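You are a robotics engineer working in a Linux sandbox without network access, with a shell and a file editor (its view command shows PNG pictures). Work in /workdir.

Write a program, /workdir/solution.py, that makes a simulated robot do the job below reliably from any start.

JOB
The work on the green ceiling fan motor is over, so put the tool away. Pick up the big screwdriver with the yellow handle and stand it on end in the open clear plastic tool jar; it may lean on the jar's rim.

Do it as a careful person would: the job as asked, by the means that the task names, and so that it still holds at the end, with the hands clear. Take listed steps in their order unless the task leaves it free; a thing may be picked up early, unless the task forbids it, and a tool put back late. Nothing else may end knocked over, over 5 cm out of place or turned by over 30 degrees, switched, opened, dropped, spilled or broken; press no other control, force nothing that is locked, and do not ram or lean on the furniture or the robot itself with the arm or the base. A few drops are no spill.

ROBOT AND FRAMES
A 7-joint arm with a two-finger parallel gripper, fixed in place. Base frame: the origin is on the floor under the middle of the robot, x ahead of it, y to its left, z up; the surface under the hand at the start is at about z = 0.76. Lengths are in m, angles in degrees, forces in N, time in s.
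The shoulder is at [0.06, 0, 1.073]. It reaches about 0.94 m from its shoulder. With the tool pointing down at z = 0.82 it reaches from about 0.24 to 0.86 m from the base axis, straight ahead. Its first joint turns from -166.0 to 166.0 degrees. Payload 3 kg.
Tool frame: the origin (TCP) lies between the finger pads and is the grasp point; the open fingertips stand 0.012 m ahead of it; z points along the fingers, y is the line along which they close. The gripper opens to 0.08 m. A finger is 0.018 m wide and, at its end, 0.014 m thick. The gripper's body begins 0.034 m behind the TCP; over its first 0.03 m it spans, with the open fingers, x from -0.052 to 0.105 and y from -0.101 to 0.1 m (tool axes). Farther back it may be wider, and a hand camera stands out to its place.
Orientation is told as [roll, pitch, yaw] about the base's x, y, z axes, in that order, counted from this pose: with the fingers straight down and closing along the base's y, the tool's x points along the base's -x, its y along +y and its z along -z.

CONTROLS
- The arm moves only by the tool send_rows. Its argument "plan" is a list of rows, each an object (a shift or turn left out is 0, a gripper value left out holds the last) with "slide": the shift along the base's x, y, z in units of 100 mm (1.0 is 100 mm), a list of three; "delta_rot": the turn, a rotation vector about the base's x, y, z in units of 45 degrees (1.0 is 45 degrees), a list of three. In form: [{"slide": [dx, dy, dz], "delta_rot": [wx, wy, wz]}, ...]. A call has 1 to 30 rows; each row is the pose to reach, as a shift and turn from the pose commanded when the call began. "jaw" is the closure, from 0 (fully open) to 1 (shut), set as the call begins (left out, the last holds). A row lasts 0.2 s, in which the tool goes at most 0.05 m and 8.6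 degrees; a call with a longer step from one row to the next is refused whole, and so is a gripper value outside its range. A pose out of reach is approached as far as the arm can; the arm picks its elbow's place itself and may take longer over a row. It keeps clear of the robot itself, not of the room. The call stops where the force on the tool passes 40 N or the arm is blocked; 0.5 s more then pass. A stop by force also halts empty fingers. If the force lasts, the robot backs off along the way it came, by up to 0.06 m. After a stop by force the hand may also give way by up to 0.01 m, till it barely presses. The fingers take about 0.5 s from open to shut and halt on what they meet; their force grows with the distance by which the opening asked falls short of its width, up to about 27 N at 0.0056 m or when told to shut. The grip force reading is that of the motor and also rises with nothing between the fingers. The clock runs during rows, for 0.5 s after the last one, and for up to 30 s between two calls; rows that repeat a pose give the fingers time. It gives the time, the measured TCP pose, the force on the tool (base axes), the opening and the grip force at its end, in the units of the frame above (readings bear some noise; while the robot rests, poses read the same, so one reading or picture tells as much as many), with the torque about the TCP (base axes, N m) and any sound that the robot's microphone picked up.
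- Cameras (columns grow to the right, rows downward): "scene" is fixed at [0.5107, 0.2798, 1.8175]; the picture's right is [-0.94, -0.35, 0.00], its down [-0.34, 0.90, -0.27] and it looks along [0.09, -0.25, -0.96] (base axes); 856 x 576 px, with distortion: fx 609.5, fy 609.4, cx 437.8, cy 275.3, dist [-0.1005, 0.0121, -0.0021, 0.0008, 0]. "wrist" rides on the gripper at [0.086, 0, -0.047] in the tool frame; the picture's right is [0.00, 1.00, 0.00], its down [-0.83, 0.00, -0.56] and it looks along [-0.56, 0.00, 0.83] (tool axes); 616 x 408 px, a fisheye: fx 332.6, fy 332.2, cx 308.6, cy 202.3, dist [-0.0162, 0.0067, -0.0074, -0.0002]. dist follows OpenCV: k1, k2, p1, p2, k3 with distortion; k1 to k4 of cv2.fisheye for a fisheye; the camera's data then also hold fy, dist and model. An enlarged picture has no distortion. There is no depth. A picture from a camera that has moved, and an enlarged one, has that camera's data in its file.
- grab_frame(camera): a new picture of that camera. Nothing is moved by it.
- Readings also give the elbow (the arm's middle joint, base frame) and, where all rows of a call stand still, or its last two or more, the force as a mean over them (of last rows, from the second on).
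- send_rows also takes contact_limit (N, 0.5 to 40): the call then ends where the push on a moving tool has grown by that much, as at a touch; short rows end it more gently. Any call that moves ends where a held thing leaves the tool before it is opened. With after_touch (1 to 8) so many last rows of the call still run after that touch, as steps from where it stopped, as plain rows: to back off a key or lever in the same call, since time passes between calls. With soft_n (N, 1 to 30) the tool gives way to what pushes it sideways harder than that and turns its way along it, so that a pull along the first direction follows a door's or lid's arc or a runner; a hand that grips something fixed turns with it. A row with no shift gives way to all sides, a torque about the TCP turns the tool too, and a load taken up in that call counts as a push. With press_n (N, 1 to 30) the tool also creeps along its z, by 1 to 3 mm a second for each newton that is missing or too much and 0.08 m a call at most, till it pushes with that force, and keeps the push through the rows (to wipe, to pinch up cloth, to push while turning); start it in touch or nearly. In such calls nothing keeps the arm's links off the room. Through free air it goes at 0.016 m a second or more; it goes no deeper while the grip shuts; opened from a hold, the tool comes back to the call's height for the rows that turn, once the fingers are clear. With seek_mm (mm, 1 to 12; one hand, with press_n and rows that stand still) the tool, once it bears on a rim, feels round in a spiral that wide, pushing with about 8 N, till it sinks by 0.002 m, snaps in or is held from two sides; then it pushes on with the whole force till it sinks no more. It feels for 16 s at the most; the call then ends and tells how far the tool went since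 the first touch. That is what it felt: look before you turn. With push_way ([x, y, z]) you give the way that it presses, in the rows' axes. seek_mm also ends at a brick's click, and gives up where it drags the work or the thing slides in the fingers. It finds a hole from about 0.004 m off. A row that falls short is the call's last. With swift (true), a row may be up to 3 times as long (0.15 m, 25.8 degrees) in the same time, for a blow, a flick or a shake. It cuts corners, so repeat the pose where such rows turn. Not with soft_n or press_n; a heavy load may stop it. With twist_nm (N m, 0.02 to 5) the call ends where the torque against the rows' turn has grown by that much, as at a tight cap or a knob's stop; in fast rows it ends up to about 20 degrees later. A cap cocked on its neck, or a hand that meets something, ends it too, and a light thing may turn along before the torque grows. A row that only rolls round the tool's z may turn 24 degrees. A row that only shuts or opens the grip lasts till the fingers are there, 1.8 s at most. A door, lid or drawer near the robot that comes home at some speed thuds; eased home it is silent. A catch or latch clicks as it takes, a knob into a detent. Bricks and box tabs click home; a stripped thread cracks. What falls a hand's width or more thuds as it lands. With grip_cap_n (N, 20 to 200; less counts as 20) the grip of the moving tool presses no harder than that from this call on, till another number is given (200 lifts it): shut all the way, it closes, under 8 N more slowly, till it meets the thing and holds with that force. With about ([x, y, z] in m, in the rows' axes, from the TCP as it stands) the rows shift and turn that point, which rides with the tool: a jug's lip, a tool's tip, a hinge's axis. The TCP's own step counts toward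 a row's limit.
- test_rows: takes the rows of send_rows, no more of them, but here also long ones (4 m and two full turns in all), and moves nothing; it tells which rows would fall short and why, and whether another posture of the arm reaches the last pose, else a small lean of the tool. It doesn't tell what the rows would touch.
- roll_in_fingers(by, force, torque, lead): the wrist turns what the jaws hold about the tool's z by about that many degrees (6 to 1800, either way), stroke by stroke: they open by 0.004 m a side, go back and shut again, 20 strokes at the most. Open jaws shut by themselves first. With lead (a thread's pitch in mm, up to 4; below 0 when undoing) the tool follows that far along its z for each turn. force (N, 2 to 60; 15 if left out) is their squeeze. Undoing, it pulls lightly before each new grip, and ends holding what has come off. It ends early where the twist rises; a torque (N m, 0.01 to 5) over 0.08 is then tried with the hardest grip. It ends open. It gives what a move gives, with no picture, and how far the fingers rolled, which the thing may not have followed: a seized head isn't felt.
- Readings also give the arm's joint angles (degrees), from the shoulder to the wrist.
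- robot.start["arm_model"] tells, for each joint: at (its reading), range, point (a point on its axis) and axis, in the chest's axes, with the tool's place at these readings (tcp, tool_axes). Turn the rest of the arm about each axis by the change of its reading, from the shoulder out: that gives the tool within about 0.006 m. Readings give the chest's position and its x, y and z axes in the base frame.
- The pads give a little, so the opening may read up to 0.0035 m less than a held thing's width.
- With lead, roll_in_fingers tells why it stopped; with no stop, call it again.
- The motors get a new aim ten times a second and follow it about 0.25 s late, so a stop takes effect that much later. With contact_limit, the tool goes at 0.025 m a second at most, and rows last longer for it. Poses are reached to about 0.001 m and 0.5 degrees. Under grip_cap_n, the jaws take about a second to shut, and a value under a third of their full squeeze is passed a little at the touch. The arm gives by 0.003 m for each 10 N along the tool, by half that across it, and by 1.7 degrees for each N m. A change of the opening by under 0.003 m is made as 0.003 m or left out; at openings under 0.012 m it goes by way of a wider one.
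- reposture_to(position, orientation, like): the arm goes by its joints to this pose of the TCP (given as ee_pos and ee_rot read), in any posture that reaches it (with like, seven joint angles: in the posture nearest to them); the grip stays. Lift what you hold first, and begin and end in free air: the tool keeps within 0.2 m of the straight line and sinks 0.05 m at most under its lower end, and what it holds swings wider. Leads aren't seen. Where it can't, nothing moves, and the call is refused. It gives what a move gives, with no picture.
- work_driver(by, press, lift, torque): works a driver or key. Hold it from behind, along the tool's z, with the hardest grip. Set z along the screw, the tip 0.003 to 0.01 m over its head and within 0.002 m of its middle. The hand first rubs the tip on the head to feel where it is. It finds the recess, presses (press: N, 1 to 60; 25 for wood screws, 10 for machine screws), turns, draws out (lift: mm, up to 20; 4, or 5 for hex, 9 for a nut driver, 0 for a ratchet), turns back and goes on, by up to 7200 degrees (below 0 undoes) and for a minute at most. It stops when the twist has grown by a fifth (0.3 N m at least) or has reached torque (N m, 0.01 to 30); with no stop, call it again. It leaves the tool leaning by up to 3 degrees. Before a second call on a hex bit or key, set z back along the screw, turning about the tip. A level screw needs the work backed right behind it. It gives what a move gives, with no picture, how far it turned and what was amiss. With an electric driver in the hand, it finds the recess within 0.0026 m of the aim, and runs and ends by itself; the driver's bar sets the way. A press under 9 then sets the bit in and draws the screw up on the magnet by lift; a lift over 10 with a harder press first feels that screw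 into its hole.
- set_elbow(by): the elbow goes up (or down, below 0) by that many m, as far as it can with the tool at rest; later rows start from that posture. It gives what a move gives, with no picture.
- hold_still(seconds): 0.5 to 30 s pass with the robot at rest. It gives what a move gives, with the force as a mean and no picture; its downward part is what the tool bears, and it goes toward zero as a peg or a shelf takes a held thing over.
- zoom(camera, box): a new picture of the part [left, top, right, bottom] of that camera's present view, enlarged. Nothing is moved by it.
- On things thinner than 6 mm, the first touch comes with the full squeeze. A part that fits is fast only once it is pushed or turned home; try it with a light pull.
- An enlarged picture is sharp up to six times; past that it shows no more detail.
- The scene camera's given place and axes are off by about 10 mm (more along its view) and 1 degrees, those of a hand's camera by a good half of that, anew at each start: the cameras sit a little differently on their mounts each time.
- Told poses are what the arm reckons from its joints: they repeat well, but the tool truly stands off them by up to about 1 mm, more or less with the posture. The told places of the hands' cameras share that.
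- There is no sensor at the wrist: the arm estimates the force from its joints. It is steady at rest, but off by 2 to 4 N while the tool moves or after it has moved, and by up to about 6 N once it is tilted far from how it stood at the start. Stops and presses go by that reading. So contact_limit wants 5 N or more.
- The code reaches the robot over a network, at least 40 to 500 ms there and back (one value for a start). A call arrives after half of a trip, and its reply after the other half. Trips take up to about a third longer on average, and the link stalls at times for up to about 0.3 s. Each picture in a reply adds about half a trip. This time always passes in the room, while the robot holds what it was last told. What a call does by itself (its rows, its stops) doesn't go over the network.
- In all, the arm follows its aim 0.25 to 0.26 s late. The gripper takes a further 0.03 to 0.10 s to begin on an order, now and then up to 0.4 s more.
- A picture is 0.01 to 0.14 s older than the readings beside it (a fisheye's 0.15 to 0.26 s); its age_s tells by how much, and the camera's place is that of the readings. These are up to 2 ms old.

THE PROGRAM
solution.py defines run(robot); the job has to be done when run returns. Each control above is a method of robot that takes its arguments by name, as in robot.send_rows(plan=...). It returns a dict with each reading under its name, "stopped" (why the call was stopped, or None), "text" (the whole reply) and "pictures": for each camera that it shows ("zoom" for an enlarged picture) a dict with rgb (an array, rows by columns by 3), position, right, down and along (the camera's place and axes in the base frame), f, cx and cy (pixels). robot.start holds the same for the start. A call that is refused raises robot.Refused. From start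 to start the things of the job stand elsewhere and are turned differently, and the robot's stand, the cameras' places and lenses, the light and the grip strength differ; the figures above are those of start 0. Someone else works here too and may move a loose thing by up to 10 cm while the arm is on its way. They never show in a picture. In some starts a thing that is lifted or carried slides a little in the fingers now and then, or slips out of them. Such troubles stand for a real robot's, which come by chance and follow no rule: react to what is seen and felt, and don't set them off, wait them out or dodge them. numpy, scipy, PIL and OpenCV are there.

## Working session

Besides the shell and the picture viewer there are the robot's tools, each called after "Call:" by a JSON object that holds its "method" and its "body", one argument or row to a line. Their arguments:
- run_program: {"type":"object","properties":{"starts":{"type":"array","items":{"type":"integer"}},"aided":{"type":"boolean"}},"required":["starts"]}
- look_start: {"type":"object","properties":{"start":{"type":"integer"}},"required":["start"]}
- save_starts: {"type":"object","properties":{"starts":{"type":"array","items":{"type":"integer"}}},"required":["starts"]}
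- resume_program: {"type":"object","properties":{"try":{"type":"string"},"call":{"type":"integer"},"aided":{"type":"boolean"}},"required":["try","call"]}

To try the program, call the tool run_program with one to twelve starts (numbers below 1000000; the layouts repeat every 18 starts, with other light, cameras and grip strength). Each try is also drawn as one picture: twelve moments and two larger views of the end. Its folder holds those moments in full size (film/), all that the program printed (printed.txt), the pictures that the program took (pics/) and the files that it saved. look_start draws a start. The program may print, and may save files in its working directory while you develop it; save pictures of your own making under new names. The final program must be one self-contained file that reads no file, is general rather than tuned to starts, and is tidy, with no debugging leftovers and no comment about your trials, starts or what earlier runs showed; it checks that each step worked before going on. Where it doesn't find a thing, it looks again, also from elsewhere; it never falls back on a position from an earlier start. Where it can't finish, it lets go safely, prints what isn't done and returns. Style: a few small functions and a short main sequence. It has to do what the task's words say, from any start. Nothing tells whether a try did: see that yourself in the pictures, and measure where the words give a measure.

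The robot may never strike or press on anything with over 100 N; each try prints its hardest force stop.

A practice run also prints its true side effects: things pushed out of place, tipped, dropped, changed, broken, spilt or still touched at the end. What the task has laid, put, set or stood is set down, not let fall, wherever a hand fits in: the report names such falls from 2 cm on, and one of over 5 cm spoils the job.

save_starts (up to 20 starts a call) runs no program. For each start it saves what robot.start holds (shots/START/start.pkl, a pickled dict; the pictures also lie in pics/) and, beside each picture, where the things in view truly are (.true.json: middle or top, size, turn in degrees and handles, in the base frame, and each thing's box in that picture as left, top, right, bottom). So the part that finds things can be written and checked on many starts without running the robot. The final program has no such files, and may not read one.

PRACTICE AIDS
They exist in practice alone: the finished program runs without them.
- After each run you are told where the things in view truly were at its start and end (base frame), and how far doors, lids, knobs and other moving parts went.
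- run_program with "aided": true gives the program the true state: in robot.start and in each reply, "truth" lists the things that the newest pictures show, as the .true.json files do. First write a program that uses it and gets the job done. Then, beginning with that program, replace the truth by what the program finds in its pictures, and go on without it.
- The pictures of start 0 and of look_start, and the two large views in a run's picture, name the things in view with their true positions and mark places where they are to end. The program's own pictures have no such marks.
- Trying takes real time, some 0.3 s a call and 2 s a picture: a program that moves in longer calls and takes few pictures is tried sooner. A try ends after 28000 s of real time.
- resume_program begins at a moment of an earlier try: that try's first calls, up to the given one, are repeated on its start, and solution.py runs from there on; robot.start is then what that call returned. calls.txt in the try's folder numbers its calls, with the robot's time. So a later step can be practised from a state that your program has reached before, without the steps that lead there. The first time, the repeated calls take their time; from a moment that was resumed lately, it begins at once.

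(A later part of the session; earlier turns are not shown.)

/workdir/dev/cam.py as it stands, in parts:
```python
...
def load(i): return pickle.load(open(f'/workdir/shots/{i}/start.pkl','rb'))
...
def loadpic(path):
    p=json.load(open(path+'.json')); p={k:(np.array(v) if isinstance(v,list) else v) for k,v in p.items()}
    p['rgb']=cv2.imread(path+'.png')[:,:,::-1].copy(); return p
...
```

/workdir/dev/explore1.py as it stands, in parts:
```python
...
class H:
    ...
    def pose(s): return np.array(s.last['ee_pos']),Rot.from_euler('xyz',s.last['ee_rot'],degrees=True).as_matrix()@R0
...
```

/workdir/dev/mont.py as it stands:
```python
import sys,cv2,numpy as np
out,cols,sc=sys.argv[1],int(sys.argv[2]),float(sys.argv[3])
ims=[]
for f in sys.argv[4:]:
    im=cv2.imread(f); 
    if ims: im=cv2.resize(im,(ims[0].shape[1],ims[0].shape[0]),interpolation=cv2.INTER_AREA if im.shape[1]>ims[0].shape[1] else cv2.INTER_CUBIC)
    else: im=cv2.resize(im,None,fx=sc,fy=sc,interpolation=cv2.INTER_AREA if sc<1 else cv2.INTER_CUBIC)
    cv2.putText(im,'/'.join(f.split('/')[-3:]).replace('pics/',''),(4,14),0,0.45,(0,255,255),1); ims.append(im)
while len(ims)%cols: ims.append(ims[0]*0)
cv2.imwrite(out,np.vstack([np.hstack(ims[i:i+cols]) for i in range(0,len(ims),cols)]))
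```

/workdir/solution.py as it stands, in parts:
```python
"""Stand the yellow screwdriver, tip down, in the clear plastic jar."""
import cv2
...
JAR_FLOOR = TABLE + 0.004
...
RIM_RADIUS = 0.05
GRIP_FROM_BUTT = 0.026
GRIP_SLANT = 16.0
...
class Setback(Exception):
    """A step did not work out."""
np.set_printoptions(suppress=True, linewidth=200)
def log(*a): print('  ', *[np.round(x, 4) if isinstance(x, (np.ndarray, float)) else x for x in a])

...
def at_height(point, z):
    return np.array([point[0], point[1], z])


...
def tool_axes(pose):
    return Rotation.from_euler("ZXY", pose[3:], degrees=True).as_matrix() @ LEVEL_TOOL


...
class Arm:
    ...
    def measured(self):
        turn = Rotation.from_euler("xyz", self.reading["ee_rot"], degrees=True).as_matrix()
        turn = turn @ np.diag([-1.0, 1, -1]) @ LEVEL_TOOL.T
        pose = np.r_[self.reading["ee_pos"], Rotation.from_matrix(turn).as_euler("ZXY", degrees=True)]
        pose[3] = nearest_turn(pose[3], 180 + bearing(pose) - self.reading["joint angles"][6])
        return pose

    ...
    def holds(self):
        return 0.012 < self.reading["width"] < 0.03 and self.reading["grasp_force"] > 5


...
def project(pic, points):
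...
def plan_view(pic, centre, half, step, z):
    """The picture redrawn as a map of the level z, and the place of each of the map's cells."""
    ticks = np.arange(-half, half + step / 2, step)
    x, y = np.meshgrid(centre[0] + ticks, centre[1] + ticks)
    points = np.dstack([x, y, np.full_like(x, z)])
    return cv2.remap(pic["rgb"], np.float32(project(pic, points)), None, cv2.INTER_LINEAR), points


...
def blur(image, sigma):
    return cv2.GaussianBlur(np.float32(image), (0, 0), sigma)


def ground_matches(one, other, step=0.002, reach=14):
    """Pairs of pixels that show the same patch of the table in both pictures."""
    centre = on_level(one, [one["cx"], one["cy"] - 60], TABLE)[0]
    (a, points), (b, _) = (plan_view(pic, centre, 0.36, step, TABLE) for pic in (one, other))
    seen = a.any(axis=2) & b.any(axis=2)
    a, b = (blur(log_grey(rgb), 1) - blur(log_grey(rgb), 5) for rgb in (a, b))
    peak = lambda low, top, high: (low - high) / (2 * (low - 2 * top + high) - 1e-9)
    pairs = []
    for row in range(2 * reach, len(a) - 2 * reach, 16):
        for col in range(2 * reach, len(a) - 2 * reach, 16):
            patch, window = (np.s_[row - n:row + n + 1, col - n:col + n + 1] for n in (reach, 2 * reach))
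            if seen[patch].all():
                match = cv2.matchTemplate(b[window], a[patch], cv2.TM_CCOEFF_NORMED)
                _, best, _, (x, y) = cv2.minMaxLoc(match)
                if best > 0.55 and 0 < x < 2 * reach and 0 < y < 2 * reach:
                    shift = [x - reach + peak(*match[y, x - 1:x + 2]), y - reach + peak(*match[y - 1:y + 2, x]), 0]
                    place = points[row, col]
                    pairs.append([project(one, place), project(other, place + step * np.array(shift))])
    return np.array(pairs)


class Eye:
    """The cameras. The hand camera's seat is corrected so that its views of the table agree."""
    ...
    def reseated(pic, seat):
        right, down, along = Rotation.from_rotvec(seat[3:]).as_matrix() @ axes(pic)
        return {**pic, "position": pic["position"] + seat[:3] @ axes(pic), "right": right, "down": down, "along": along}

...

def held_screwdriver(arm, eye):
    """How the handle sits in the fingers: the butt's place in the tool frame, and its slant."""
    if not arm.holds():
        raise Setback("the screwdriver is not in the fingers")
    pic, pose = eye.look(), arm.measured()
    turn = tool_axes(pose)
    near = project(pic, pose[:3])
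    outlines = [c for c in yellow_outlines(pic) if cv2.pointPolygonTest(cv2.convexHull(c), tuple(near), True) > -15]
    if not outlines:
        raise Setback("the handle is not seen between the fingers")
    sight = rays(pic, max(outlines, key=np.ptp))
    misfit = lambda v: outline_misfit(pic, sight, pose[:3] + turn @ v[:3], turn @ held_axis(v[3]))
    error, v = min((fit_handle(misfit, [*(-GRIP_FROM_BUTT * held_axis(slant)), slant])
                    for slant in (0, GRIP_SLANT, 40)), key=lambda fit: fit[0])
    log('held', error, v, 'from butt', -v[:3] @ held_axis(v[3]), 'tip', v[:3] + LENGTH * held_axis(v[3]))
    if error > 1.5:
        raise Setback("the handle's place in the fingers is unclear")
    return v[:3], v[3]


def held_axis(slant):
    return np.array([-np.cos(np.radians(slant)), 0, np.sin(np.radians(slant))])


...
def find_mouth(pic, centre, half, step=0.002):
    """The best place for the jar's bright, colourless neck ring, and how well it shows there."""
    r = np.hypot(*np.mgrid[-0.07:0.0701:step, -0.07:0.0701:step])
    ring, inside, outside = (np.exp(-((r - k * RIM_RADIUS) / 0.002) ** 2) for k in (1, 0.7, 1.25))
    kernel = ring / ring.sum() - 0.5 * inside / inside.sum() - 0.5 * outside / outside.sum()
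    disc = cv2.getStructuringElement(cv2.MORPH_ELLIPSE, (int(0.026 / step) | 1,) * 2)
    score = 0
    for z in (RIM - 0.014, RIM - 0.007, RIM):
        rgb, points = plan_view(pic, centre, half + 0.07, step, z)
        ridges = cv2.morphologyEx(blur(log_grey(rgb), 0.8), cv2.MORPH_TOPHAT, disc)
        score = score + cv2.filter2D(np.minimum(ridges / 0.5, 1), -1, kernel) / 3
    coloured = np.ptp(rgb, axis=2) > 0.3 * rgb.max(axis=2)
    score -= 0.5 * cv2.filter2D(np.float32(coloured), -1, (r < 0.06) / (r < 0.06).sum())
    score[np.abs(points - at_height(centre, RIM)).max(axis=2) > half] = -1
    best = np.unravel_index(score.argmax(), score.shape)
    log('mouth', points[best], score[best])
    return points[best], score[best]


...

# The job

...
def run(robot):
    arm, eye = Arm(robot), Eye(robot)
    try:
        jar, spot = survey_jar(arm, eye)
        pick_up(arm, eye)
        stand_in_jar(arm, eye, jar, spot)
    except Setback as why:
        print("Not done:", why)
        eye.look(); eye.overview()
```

View /workdir/runs/008_start1/film.png

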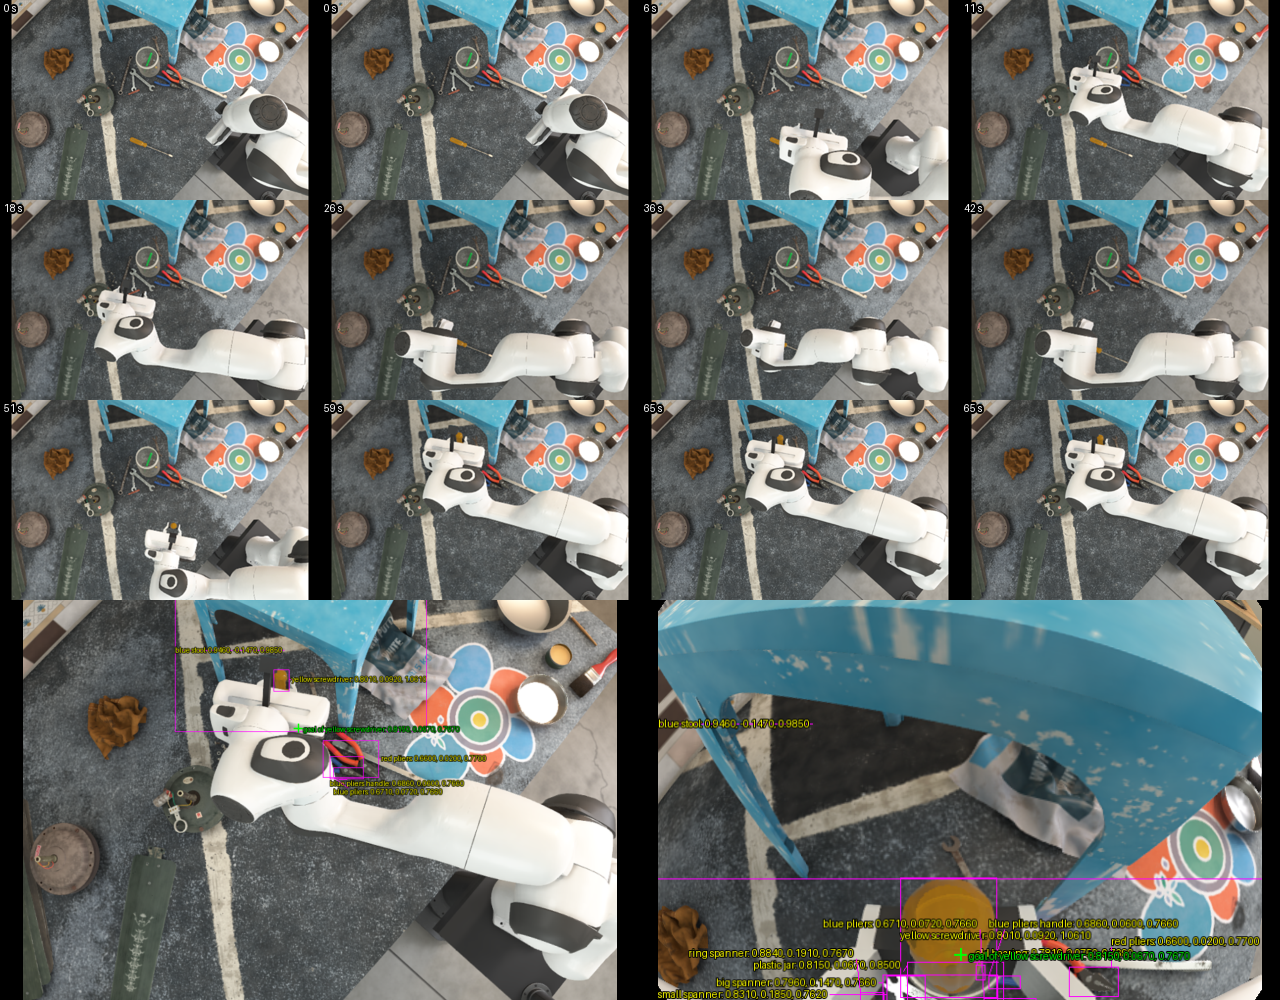

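```bash
cd /workdir && for s in 1 2 3 4 5 6 9 12; do echo "== $s"; grep -E "held|spot|seat|touch|relay|jar moved" runs/008_start$s/printed.txt | cut -c1-150; done; python3 dev/mont.py dev/m.png 4 0.62 runs/008_start{1,2,3,4,5,6,9,12}/pics/*zoom.png
```

```text
== 1
   seat [ 0.0028 -0.0003  0.0015  0.0039 -0.0122 -0.0019] [254] 0.6389
   seat [ 0.0033 -0.0006  0.0015  0.0044 -0.0116 -0.0034] [254, 138, 185] 0.6847
   spot [-0.0225  0.033   0.    ]
   seat [ 0.0036 -0.002  -0.0008  0.0061 -0.0109 -0.0042] [254, 138, 185, 179, 68] 0.4974
   held 0.523 [ 0.0275  0.0018 -0.0048 22.0422] from butt 0.0273 tip [-0.1996  0.0018  0.0872]
   held 0.4363 [ 0.0269  0.0017 -0.0048 21.9214] from butt 0.0267 tip [-0.2004  0.0017  0.0867]
   held 0.3476 [ 0.0269  0.0007 -0.0039 20.5427] from butt 0.0265 tip [-0.2026  0.0007  0.0821]
   held 0.3267 [ 0.0273  0.0008 -0.0045 24.3516] from butt 0.0268 tip [-0.1959  0.0008  0.0965]
   jar moved [-0.002  0.003  0.   ]
   held 0.3406 [ 0.0275  0.0009 -0.0048 24.6178] from butt 0.027 tip [-0.1952  0.0009  0.0972]
   held 0.3282 [ 0.0275  0.0006 -0.0045 24.3366] from butt 0.0269 tip [-0.1957  0.0006  0.0964]
== 2
   seat [-0.0012 -0.0031  0.0025 -0.0049 -0.0068  0.0051] [218] 0.4613
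   seat [-0.0006 -0.0022  0.0071 -0.0049 -0.0073 -0.0006] [218, 123, 190] 0.624
   spot [0.039  0.0085 0.    ]
   seat [-0.0004 -0.0038  0.0047 -0.0034 -0.0062  0.002 ] [218, 123, 190, 215, 157, 43] 0.7119
   held 0.2313 [ 0.0269  0.0001 -0.0079 29.4322] from butt 0.0273 tip [-0.1864  0.0001  0.1125]
   held 0.1815 [ 0.0269  0.0003 -0.0077 29.9649] from butt 0.0272 tip [-0.1854  0.0003  0.1146]
   go 38.6 [  0.6073   0.4322   1.01    98.9922   0.     106.    ] [-0.0004 -0.0003 -0.0652 -0.0197  0.0961  0.    ] w 0.0 F [-1.4, -0.7, -0.6] q [67.
stopped in row 5: the held thing left the tool; the commanded pose is now the measured one
Not done: a move was cut short: stopped in row 5: the held thing left the tool; the commanded pose is now the measured one
== 3
   seat [-0.0036  0.0014 -0.0007  0.0013 -0.0096  0.0013] [250] 0.7166
   seat [-0.0025 -0.0017 -0.0012  0.0056 -0.008  -0.0088] [250, 166, 208] 0.8937
   spot [-0.0245  0.0315  0.    ]
   seat [-0.0035 -0.0003 -0.0014  0.0037 -0.0091 -0.0011] [250, 166, 208, 196, 116, 31] 1.0409
   held 0.6514 [ 0.0246 -0.     -0.002  20.4335] from butt 0.0237 tip [-0.205  -0.      0.0836]
   held 0.5765 [ 0.0247 -0.0003 -0.0017 20.4818] from butt 0.0237 tip [-0.2049 -0.0003  0.0841]
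   held 0.5492 [ 0.0224  0.0004 -0.0005 19.2362] from butt 0.0213 tip [-0.2089  0.0004  0.0802]
   held 0.4644 [ 0.0244 -0.     -0.0028 22.9939] from butt 0.0235 tip [-0.2012 -0.      0.0929]
   jar moved [-0.001  0.005  0.   ]
   held 0.485 [ 0.0246  0.     -0.0031 23.0936] from butt 0.0239 tip [-0.2008  0.      0.093 ]
   held 0.4554 [ 0.0248 -0.0003 -0.0033 22.6832] from butt 0.0241 tip [-0.2013 -0.0003  0.0912]
   held 0.5451 [ 0.0246 -0.0002 -0.0034 22.7397] from butt 0.024 tip [-0.2014 -0.0002  0.0914]
   touch -0.012
   held 0.5093 [ 0.0242  0.0003 -0.0033 22.4262] from butt 0.0237 tip [-0.2022  0.0003  0.0902]
== 4
   seat [ 0.0046 -0.003   0.0013 -0.0047 -0.004   0.0086] [237] 0.5352
   seat [ 0.0041 -0.0029  0.004  -0.0047 -0.0042  0.0116] [237, 151, 206] 0.6894
   spot [0.039  0.0085 0.    ]
   seat [ 0.0057 -0.0041  0.0009 -0.0033 -0.0025  0.0104] [237, 151, 206, 179, 113, 36] 0.7432
   held 0.5314 [ 0.0252  0.0015 -0.0076 35.9439] from butt 0.0249 tip [-0.1731  0.0015  0.1362]
   held 0.4681 [ 0.0252  0.002  -0.0076 36.0555] from butt 0.0248 tip [-0.1729  0.002   0.1366]
   held 0.29 [ 0.0275  0.0019 -0.004  19.9579] from butt 0.0272 tip [-0.2028  0.0019  0.0796]
   held 0.264 [ 0.0262  0.0019 -0.0065 37.5839] from butt 0.0247 tip [-0.168   0.0019  0.1429]
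   jar moved [-0.004  0.004  0.   ]
   held 0.2792 [ 0.0265  0.0021 -0.0069 37.3107] from butt 0.0252 tip [-0.1684  0.0021  0.1416]
   held 0.4199 [ 0.0288  0.0021 -0.0039 21.4762] from butt 0.0282 tip [-0.1992  0.0021  0.0858]
   held 0.2739 [ 0.0266  0.0022 -0.0069 37.1644] from butt 0.0254 tip [-0.1686  0.0022  0.1411]
   touch -0.0051
   held 0.2869 [ 0.0286  0.0018 -0.0048 23.3204] from butt 0.0282 tip [-0.1964  0.0018  0.0922]
== 5
   seat [-0.0006  0.0027 -0.0037 -0.0046 -0.0046 -0.0073] [215] 0.6501
   seat [-0.0001  0.0026 -0.0037 -0.0044 -0.004  -0.008 ] [215, 111, 199] 0.676
   spot [0.0385 0.0105 0.    ]
   seat [ 0.0011  0.0018 -0.0059 -0.0034 -0.0031 -0.0095] [215, 111, 199, 242, 68] 0.5297
   held 0.7088 [ 0.0265  0.0015 -0.0118 42.2237] from butt 0.0275 tip [-0.155   0.0015  0.1529]
   held 0.6262 [ 0.0248  0.0016 -0.0042 23.0824] from butt 0.0244 tip [-0.2006  0.0016  0.0918]
   held 0.4164 [ 0.0255  0.0019 -0.0034 21.3944] from butt 0.0249 tip [-0.2027  0.0019  0.086 ]
   go 42.2 [  0.5055   0.227    1.05   300.9959   0.      16.    ] [ 0.0005  0.0001  0.0001 -0.0519  0.3169 36.3993] w 0.0 F [0.9, 0.4, 0.2] q [43.9, 
stopped in row 9: the held thing left the tool; the commanded pose is now the measured one
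Not done: a move was cut short: stopped in row 9: the held thing left the tool; the commanded pose is now the measured one
== 6
   seat [ 0.0005  0.0026 -0.0009  0.0049  0.0031  0.0083] [45] 2.1448
   seat [0.0026 0.0032 0.0041 0.0101 0.0058 0.0068] [45, 40, 198] 0.7847
   spot [0.039  0.0085 0.    ]
   seat [0.0002 0.0095 0.0029 0.0088 0.0013 0.0087] [45, 40, 198, 237, 110, 28] 0.7248
   held 0.7149 [ 0.0246 -0.0002 -0.0046 23.2778] from butt 0.0244 tip [-0.2004 -0.0002  0.0922]
   held 0.6903 [ 0.0246 -0.0002 -0.004  22.8561] from butt 0.0242 tip [-0.2012 -0.0002  0.0912]
   held 0.4234 [ 0.0229  0.0002 -0.0027 21.3289] from butt 0.0224 tip [-0.2053  0.0002  0.0864]
   held 0.56 [ 0.0249  0.     -0.0059 25.6211] from butt 0.025 tip [-0.196   0.      0.1001]
   jar moved [-0.005  0.009  0.   ]
   held 0.5703 [ 0.0247  0.0004 -0.0054 24.6242] from butt 0.0247 tip [-0.1981  0.0004  0.0967]
   held 0.5082 [ 0.0228  0.0004 -0.0053 25.4865] from butt 0.0228 tip [-0.1984  0.0004  0.1002]
   held 0.4907 [ 0.0228  0.0001 -0.0046 24.9318] from butt 0.0226 tip [-0.1994  0.0001  0.0986]
   touch 0.0019
   held 0.4915 [ 0.0234  0.0001 -0.0054 26.4424] from butt 0.0233 tip [-0.196   0.0001  0.1037]
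== 9
   seat [ 0.0029  0.0057 -0.0012  0.0058 -0.0095  0.0004] [174] 1.09
   seat [ 0.0035  0.0063  0.0015  0.0052 -0.0092  0.0003] [174, 131, 192] 0.868
   spot [0.0385 0.0105 0.    ]
   seat [ 0.0032  0.0059  0.0003  0.0058 -0.0092  0.0015] [174, 131, 192, 181] 0.653
   relay 46.811 48.189 0.1
   seat [ 0.0033  0.0059 -0.0002  0.0059 -0.0087  0.0015] [174, 131, 192, 181, 192, 134, 42, 53] 0.7841
   held 0.8297 [ 0.0271 -0.0008 -0.006  21.4708] from butt 0.0274 tip [-0.2009 -0.0008  0.0837]
   held 0.7663 [ 0.0272 -0.0008 -0.0059 21.2246] from butt 0.0275 tip [-0.2012 -0.0008  0.0828]
   held 0.7273 [ 0.0283 -0.     -0.0045 17.4178] from butt 0.0283 tip [-0.2055 -0.      0.0689]
   held 0.4654 [ 0.0292  0.0003 -0.0056 22.4369] from butt 0.0291 tip [-0.1973  0.0003  0.0879]
   jar moved [-0.003  0.005  0.   ]
   held 0.461 [ 0.0292  0.0001 -0.0057 22.4507] from butt 0.0292 tip [-0.1973  0.0001  0.0878]
   held 0.4132 [ 0.0291  0.     -0.0058 21.7127] from butt 0.0292 tip [-0.1985  0.      0.0848]
   held 0.379 [ 0.0288 -0.0004 -0.0053 21.5742] from butt 0.0287 tip [-0.199  -0.0004  0.0848]
   touch 0.0044
   held 0.4393 [ 0.0289 -0.0004 -0.0054 21.7594] from butt 0.0288 tip [-0.1986 -0.0004  0.0855]
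== 12
   seat [ 0.0047  0.0023 -0.0013  0.006  -0.0091 -0.0013] [181] 1.0594
   seat [ 0.008   0.0003  0.0064  0.0094 -0.0094  0.0053] [181, 164, 182] 0.6678
   spot [-0.017 -0.036  0.   ]
   seat [ 0.0072  0.0025  0.0068  0.0067 -0.0117  0.0081] [181, 164, 182, 155, 117, 30] 0.7562
   held 0.5725 [ 0.0264  0.001  -0.0057 26.3698] from butt 0.0261 tip [-0.1931  0.001   0.1032]
   held 0.5555 [ 0.0263  0.0011 -0.0056 26.093 ] from butt 0.026 tip [-0.1938  0.0011  0.1022]
   held 0.3461 [ 0.025  -0.0005 -0.0019 19.9067] from butt 0.0241 tip [-0.2054 -0.0005  0.0815]
   held 0.4077 [ 0.0262  0.0002 -0.0041 24.0402] from butt 0.0255 tip [-0.1976  0.0002  0.0957]
   jar moved [-0.002  0.002  0.   ]
   held 0.4171 [ 0.0256 -0.0001 -0.0037 23.4153] from butt 0.0249 tip [-0.1993 -0.0001  0.0936]
   held 0.4123 [ 0.0257 -0.0002 -0.0033 22.0638] from butt 0.0251 tip [-0.2013 -0.0002  0.0888]
   held 0.3433 [ 0.0258 -0.0001 -0.0035 23.0134] from butt 0.0251 tip [-0.1997 -0.0001  0.0923]
   touch 0.0027
   held 0.3607 [ 0.0258 -0.     -0.0037 22.9789] from butt 0.0252 tip [-0.1998 -0.      0.0919]
```

View /workdir/dev/m.png

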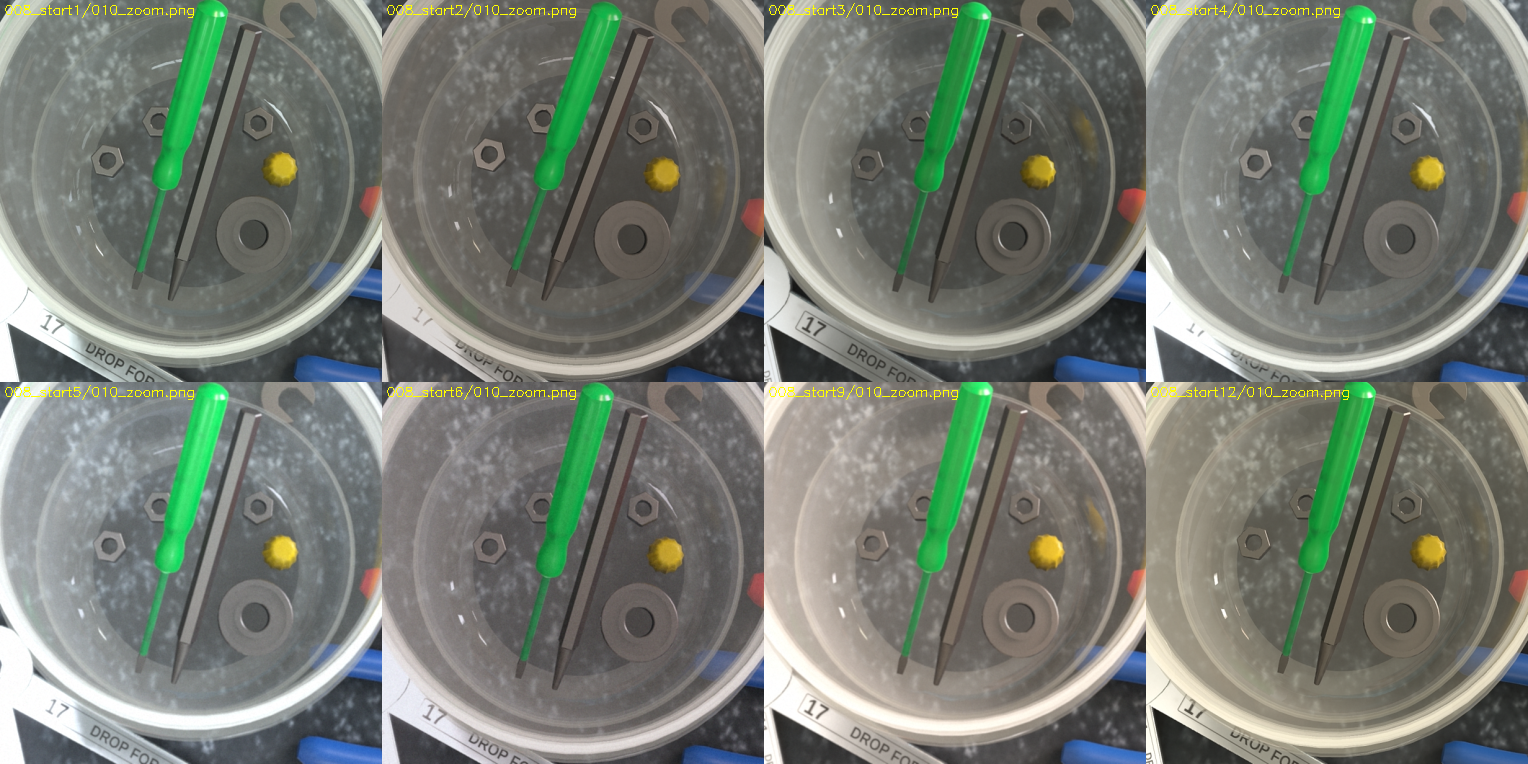

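```bash
cd /workdir && ls runs/008_start4/pics | grep png | tr '\n' ' ' && python3 - <<'E'
import cv2,numpy as np,glob
rows=[]
for s in (1,4,2,5):
    fs=sorted(glob.glob(f'runs/008_start{s}/pics/*wrist.png'))[6:12]
    ims=[cv2.resize(cv2.imread(f)[258:408,210:410],None,fx=1.6,fy=1.6,interpolation=cv2.INTER_CUBIC) for f in fs]
    for im,f in zip(ims,fs): cv2.putText(im,f[9:],(2,12),0,0.4,(0,255,255),1)
    while len(ims)<5: ims.append(ims[0]*0)
    rows.append(np.hstack(ims[:5]))
cv2.imwrite('dev/m.png',np.vstack(rows))
E
```

```text
000_scene.png 000_wrist.png 001_scene.png 005_wrist.png 009_wrist.png 010_zoom.png 013_wrist.png 017_wrist.png 019_wrist.png 024_wrist.png 026_wrist.png 030_wrist.png 033_wrist.png 035_wrist.png 036_wrist.png 039_wrist.png 044_wrist.png 045_wrist.png 049_wrist.png 055_wrist.png 058_wrist.png 060_wrist.png 
```

View /workdir/dev/m.png

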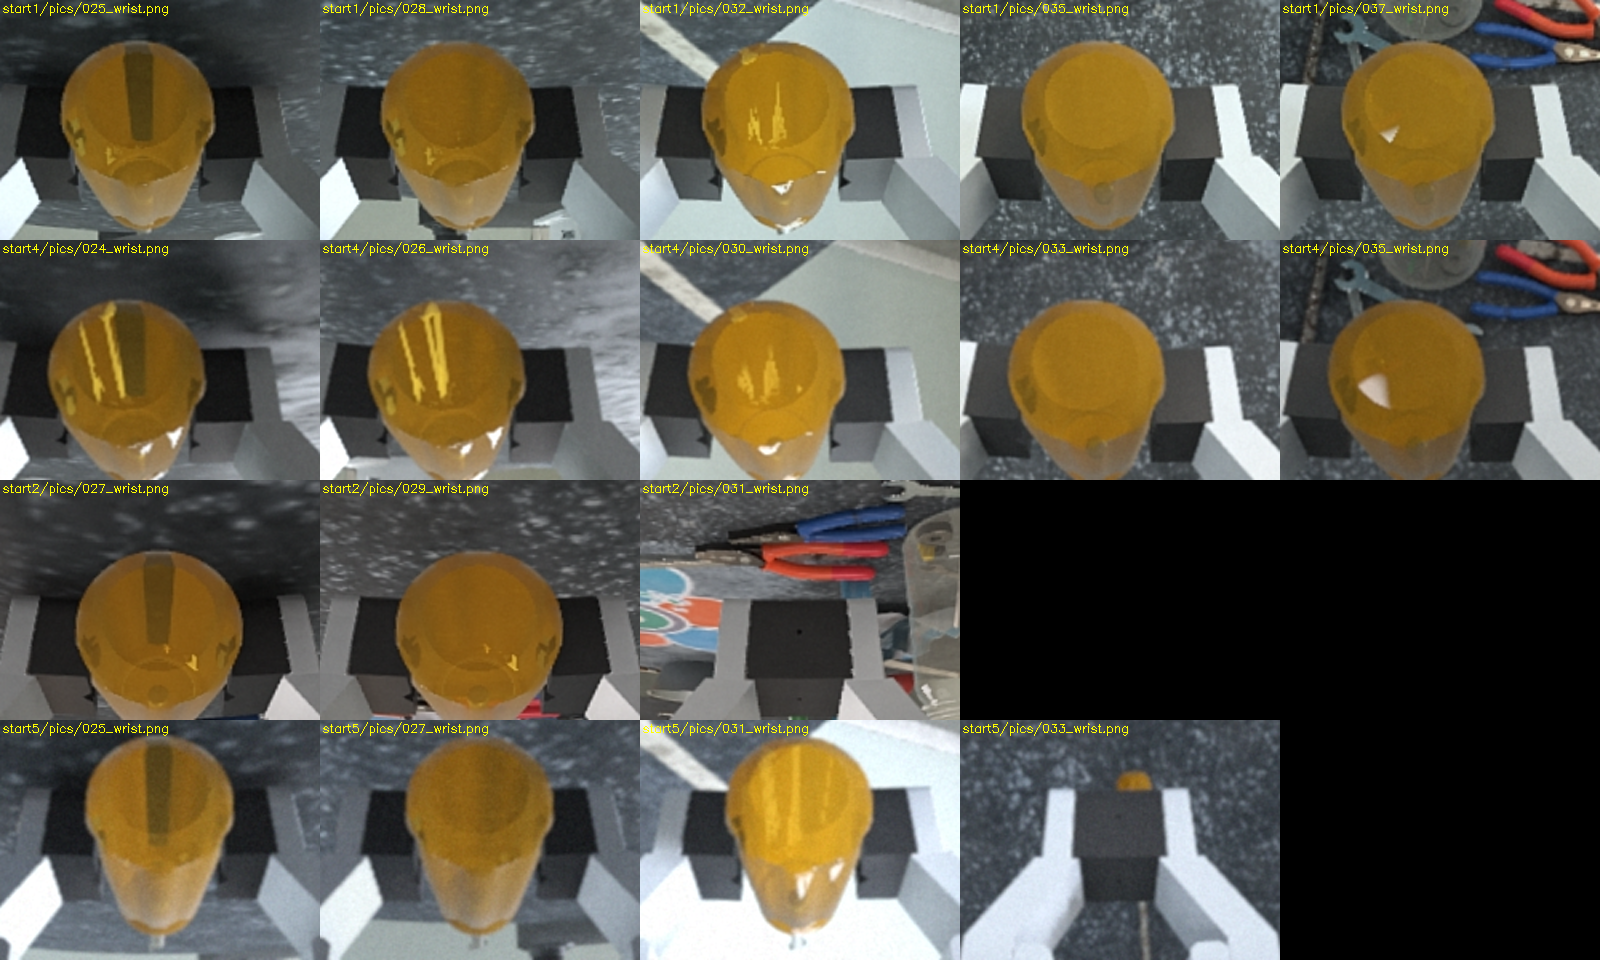

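```bash
cd /workdir/dev && cat > t9.py <<'E'
import sys; sys.path.insert(0,'/workdir')
import solution as S, numpy as np, cv2, re, glob
from cam import loadpic
from solution import *
def free_spot(pic, jar, step=0.0005):
    rgb, points = plan_view(pic, jar, 0.07, step, JAR_FLOOR + 0.004)
    offsets = points - at_height(jar, JAR_FLOOR + 0.004)
    radius = np.linalg.norm(offsets, axis=2)
    shades = blur(np.log(rgb + 10.0), 1)
    edges = np.linalg.norm(np.gradient(shades, axis=(0, 1)), axis=0).max(axis=2)
    edges /= np.median(edges[radius < 0.048])
    tint = shades - shades.mean(axis=2, keepdims=True)
    odd = np.linalg.norm(tint - np.median(tint[radius < 0.048], axis=0), axis=2)
    m=np.maximum(np.clip(edges - 2, 0, 2) / 2, np.clip(odd / 0.04 - 1, 0, 1))
    clutter = blur(m * (radius < 0.05), 0.008 / step) / (blur(radius < 0.05, 0.008 / step)+1e-6)
    c=clutter.copy()
    clutter[radius > 0.038] = np.inf
    k=np.unravel_index(clutter.argmin(), clutter.shape)
    vis=np.hstack([rgb[:,:,::-1],cv2.cvtColor(np.uint8(m*255),8)]).copy()
    cv2.circle(vis,(int(k[1]),int(k[0])),4,(0,0,255),1)
    c2=clutter.copy(); c2[np.linalg.norm(offsets-offsets[k],axis=2)<0.025]=np.inf
    print(offsets[k],clutter[k],'second',offsets[np.unravel_index(c2.argmin(), clutter.shape)],c2.min())
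    return vis
V=[]
for d in ['007_start0']+[f'008_start{s}' for s in (1,2,3,4,5,6,9,12)]:
    t=open(f'../runs/{d}/printed.txt').read().split('spot [')[0]
    seat=np.array(re.findall(r'seat \[(.*?)\]',t)[-1].split(),float); jar=np.array(re.findall(r'mouth \[(.*?)\]',t)[-1].split(),float)
    pic=Eye.reseated(loadpic(sorted(glob.glob(f'../runs/{d}/pics/*zoom.png'))[0][:-4]),seat)
    V.append(free_spot(pic,jar))
cv2.imwrite('m.png',np.vstack([np.hstack(V[i:i+3]) for i in (0,3,6)]))
E
python3 t9.py
```

```text
[0.0225 0.0305 0.    ] 0.038953815 second [-0.0305  0.0225  0.    ] 0.07570829
[0.0225 0.0305 0.    ] 0.050491888 second [-0.029   0.0245  0.    ] 0.062296223
[0.0225 0.0305 0.    ] 0.043541193 second [ 0.0375 -0.005   0.    ] 0.10096866
[0.025  0.0285 0.    ] 0.03767326 second [0.0375 0.001  0.    ] 0.08983349
[0.0225 0.0305 0.    ] 0.04248781 second [-0.029   0.0245  0.    ] 0.07085986
[0.0245 0.029  0.    ] 0.0452906 second [-0.029   0.0245  0.    ] 0.07486382
[0.023 0.03  0.   ] 0.035637707 second [ 0.0375 -0.005   0.    ] 0.06432306
[0.0245 0.029  0.    ] 0.03188341 second [ 0.0375 -0.0015  0.    ] 0.067712806
[0.0245 0.029  0.    ] 0.03728963 second [0.0375 0.     0.    ] 0.073223196
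```

View /workdir/dev/m.png

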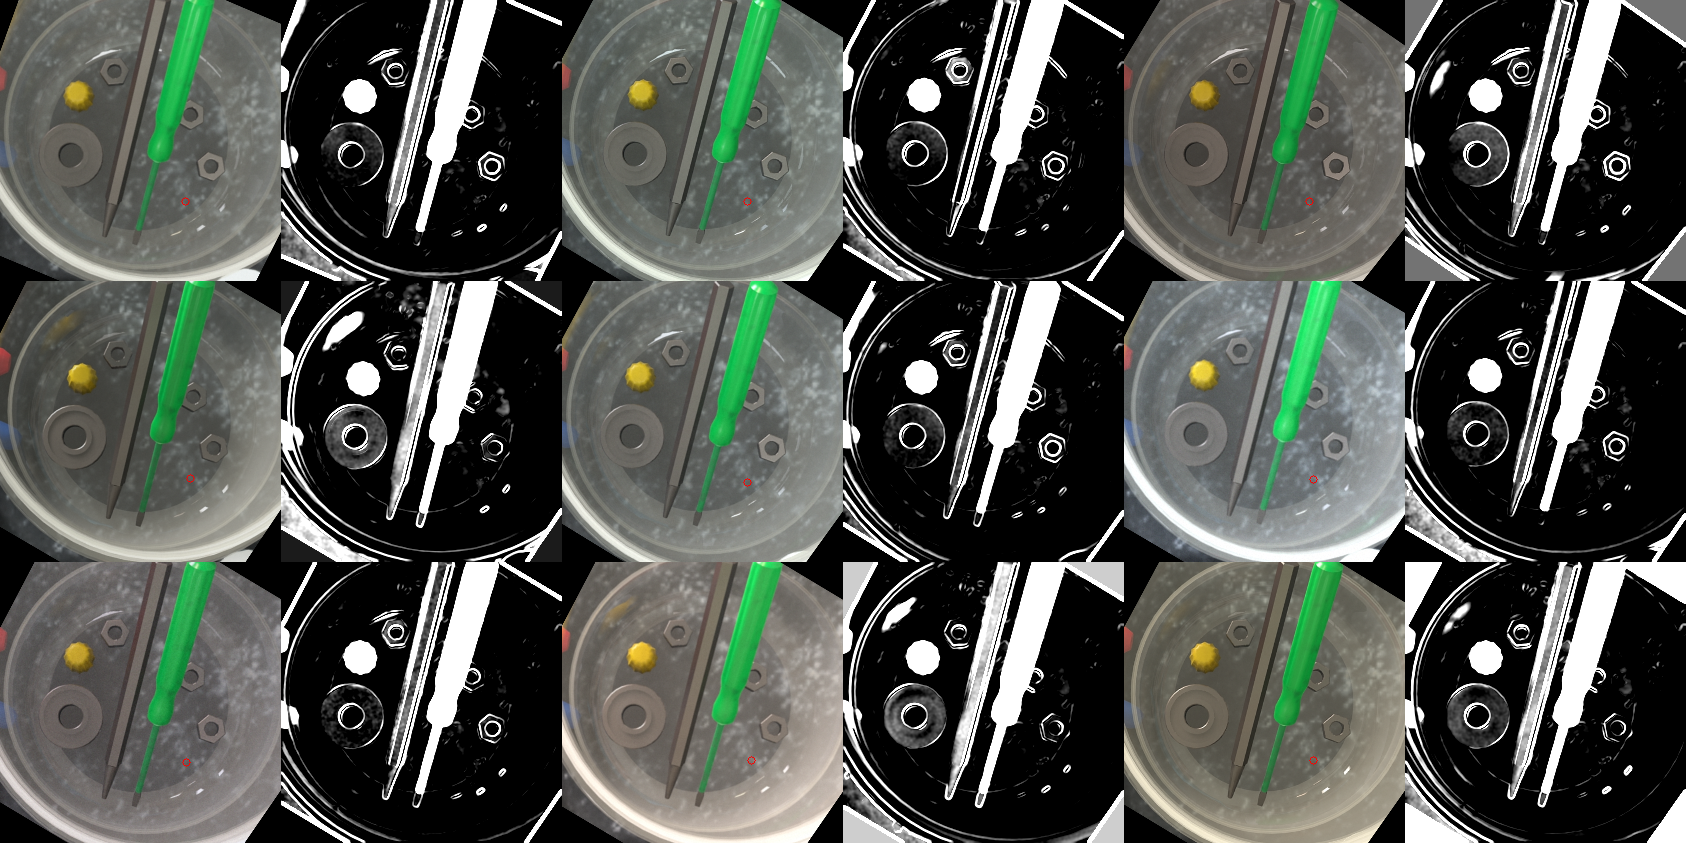

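```bash
cd /workdir/dev && sed -i 's|    clutter = blur(m \* (radius < 0.05), 0.008 / step) / (blur(radius < 0.05, 0.008 / step)+1e-6)|    m = cv2.morphologyEx(np.float32(np.minimum(blur(m * (radius < 0.052), 1.5) * 2, 1)), cv2.MORPH_CLOSE, cv2.getStructuringElement(cv2.MORPH_ELLIPSE, (21, 21)))\n    clutter = blur(m, 0.007 / step)|' t9.py && python3 t9.py
```

```text
[0.0195 0.0325 0.    ] 0.08495219 second [ 0.0375 -0.006   0.    ] 0.17101838
[0.0195 0.0325 0.    ] 0.1097508 second [ 0.0375 -0.006   0.    ] 0.16529426
[0.0195 0.0325 0.    ] 0.085314505 second [ 0.0375 -0.004   0.    ] 0.21624394
[0.021  0.0315 0.    ] 0.07911997 second [ 0.0375 -0.0005  0.    ] 0.25273106
[0.0195 0.0325 0.    ] 0.092577346 second [ 0.0375 -0.005   0.    ] 0.1948221
[0.0195 0.0325 0.    ] 0.10756164 second [ 0.0375 -0.006   0.    ] 0.1946592
[0.021  0.0315 0.    ] 0.07171717 second [ 0.0375 -0.006   0.    ] 0.13637267
[0.0225 0.0305 0.    ] 0.059731707 second [ 0.0375 -0.006   0.    ] 0.14556769
[0.021  0.0315 0.    ] 0.07862779 second [ 0.0375 -0.004   0.    ] 0.19141194
```

View /workdir/dev/m.png

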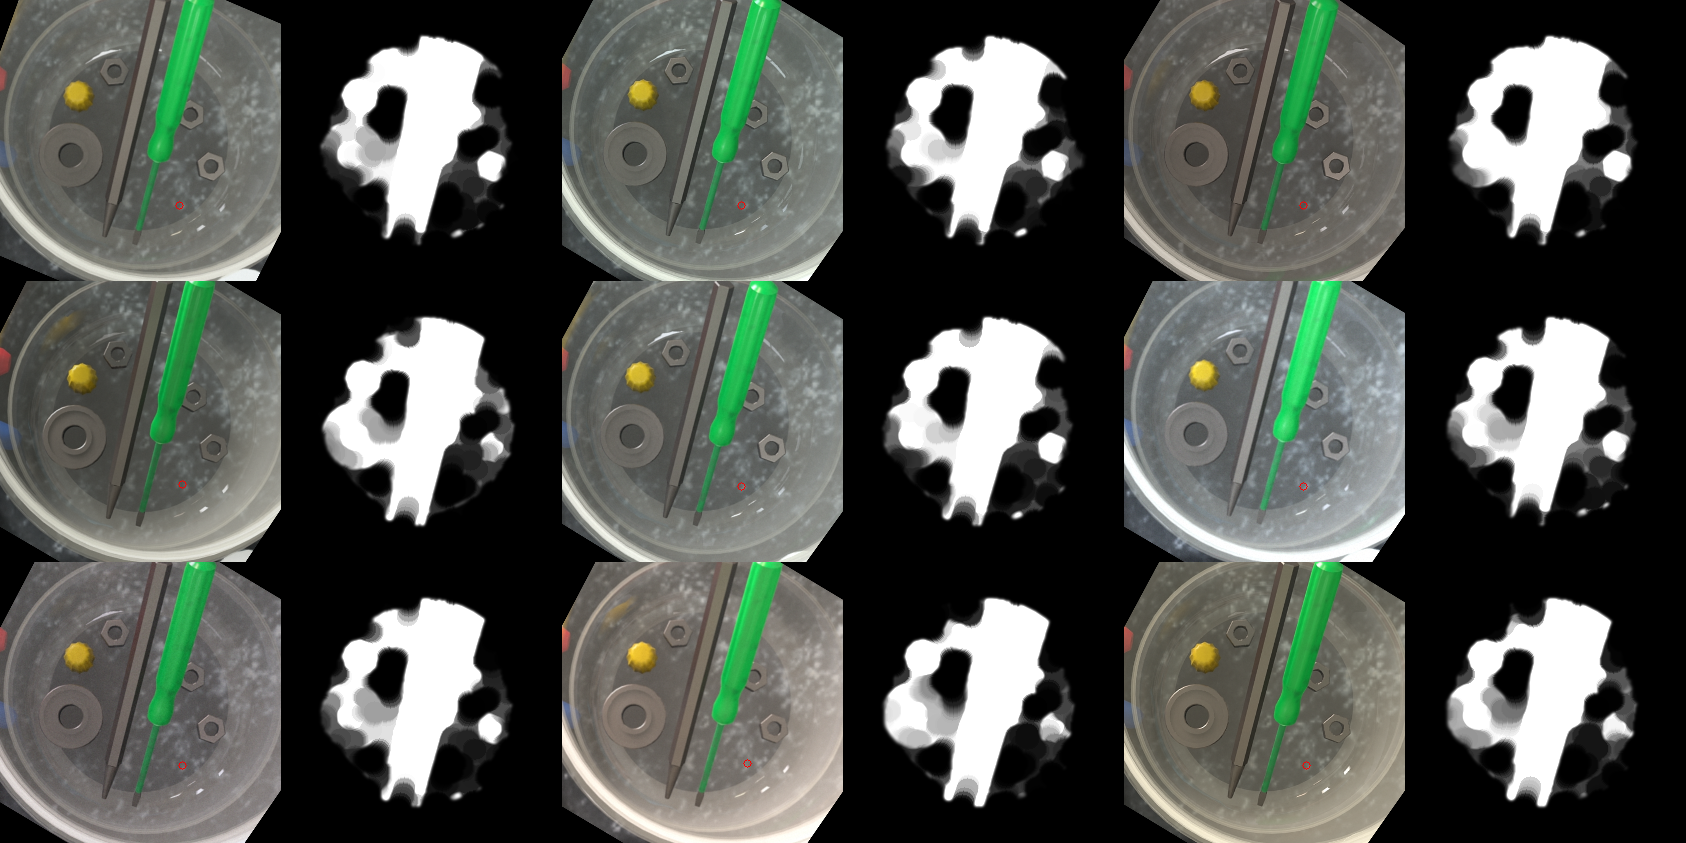

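```bash
cd /workdir && python3 - <<'E'
import json
t=json.load(open('shots/0/pics/000_scene.true.json'))
print([x for x in t['things'] if 'yellow screw' in x['name']], t.keys())
s=open('solution.py').read()
a=s.index('def free_spot'); b=s.index('# The job')
s=s[:a]+'''def free_spot(pic, jar, step=0.0005):
    """The emptiest place on the jar's floor, from the jar's middle."""
    rgb, points = plan_view(pic, jar, 0.07, step, JAR_FLOOR + 0.004)
    offsets = points - at_height(jar, JAR_FLOOR + 0.004)
    radius = np.linalg.norm(offsets, axis=2)
    floor = radius < RIM_RADIUS
    shades = blur(np.log(rgb + 10.0), 1)
    edges = np.linalg.norm(np.gradient(shades, axis=(0, 1)), axis=0).max(axis=2)
    tint = shades - shades.mean(axis=2, keepdims=True)
    odd = np.linalg.norm(tint - np.median(tint[floor], axis=0), axis=2)
    marks = np.clip(np.maximum(edges / np.median(edges[floor]) / 2, odd / 0.04) - 1, 0, 1) * floor
    things = cv2.morphologyEx(np.minimum(2 * blur(marks, 1.5), 1), cv2.MORPH_CLOSE, disc(0.01 / step))
    clutter = np.where(radius < 0.038, blur(things, 0.007 / step), np.inf)
    return offsets[np.unravel_index(clutter.argmin(), clutter.shape)]


'''+s[b:]
s=s.replace('''def ground_matches''','''def disc(width):
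    return cv2.getStructuringElement(cv2.MORPH_ELLIPSE, (int(width) | 1,) * 2)


def ground_matches''')
s=s.replace("    disc = cv2.getStructuringElement(cv2.MORPH_ELLIPSE, (int(0.026 / step) | 1,) * 2)\n","").replace("cv2.MORPH_TOPHAT, disc)","cv2.MORPH_TOPHAT, disc(0.026 / step))")
open('dev/base1.py','w').write(s)
a=s.index('def held_screwdriver'); b=s.index('def held_axis')
s=s[:a]+'''DATA=[]
def held_screwdriver(arm, eye):
    import pickle
    if not arm.holds():
        raise Setback("the screwdriver is not in the fingers")
    r=arm.robot.grab_frame(camera="wrist"); pic=eye.reseated(r['pictures']['wrist'],eye.seat); pose=arm.measured()
    turn=tool_axes(pose)
    near=project(pic,pose[:3])
    z=arm.robot.zoom(camera="wrist",box=[int(near[0]-80),248,int(near[0]+80),408])
    t=[x for x in r['truth'] if x['name']=='yellow screwdriver']
    DATA.append(dict(pic=r['pictures']['wrist'],zoom=z['pictures']['zoom'],seat=eye.seat,pose=pose,truth=t,width=arm.reading['width'],time=r['time']))
    pickle.dump(DATA,open('held.pkl','wb'))
    if t:
        m=turn.T@(np.array(t[0]['middle'])-pose[:3])
        sl=np.degrees(np.arctan2(m[2]-0.002,-m[0]))
        log('held true',r['time'],m,'slant',sl,'from butt',0.1225-np.hypot(m[0],m[2]-0.002),t[0].get('size'))
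        return m-0.1225*held_axis(sl),sl
    return -GRIP_FROM_BUTT*held_axis(GRIP_SLANT),GRIP_SLANT


'''+s[b:]
s=s.replace("    arm, eye = Arm(robot), Eye(robot)\n","    global GRIP_SLANT\n    GRIP_SLANT=[10.,16.,16.,22.][int(robot.start['joint angles'][0]*10)%4]; log('SLANT',GRIP_SLANT)\n    arm, eye = Arm(robot), Eye(robot)\n")
s=s.replace("def log(*a): print('  ', *[np.round(x, 4) if isinstance(x, (np.ndarray, float)) else x for x in a])","LOG=open('log.txt','w')\ndef log(*a): print('  ', *[np.round(x, 4) if isinstance(x, (np.ndarray, float)) else x for x in a],file=LOG,flush=True)")
open('solution.py','w').write(s)
E
```

```text
[{'name': 'yellow screwdriver', 'centre': [0.596, 0.272, 0.772], 'size': [0.245, 0.025, 0.025], 'yaw': -40.0, 'tilt': 22, 'foot_top_z': [0.755, 0.788], 'box': [344, 369, 421, 503]}] dict_keys(['time_s', 'things'])
```

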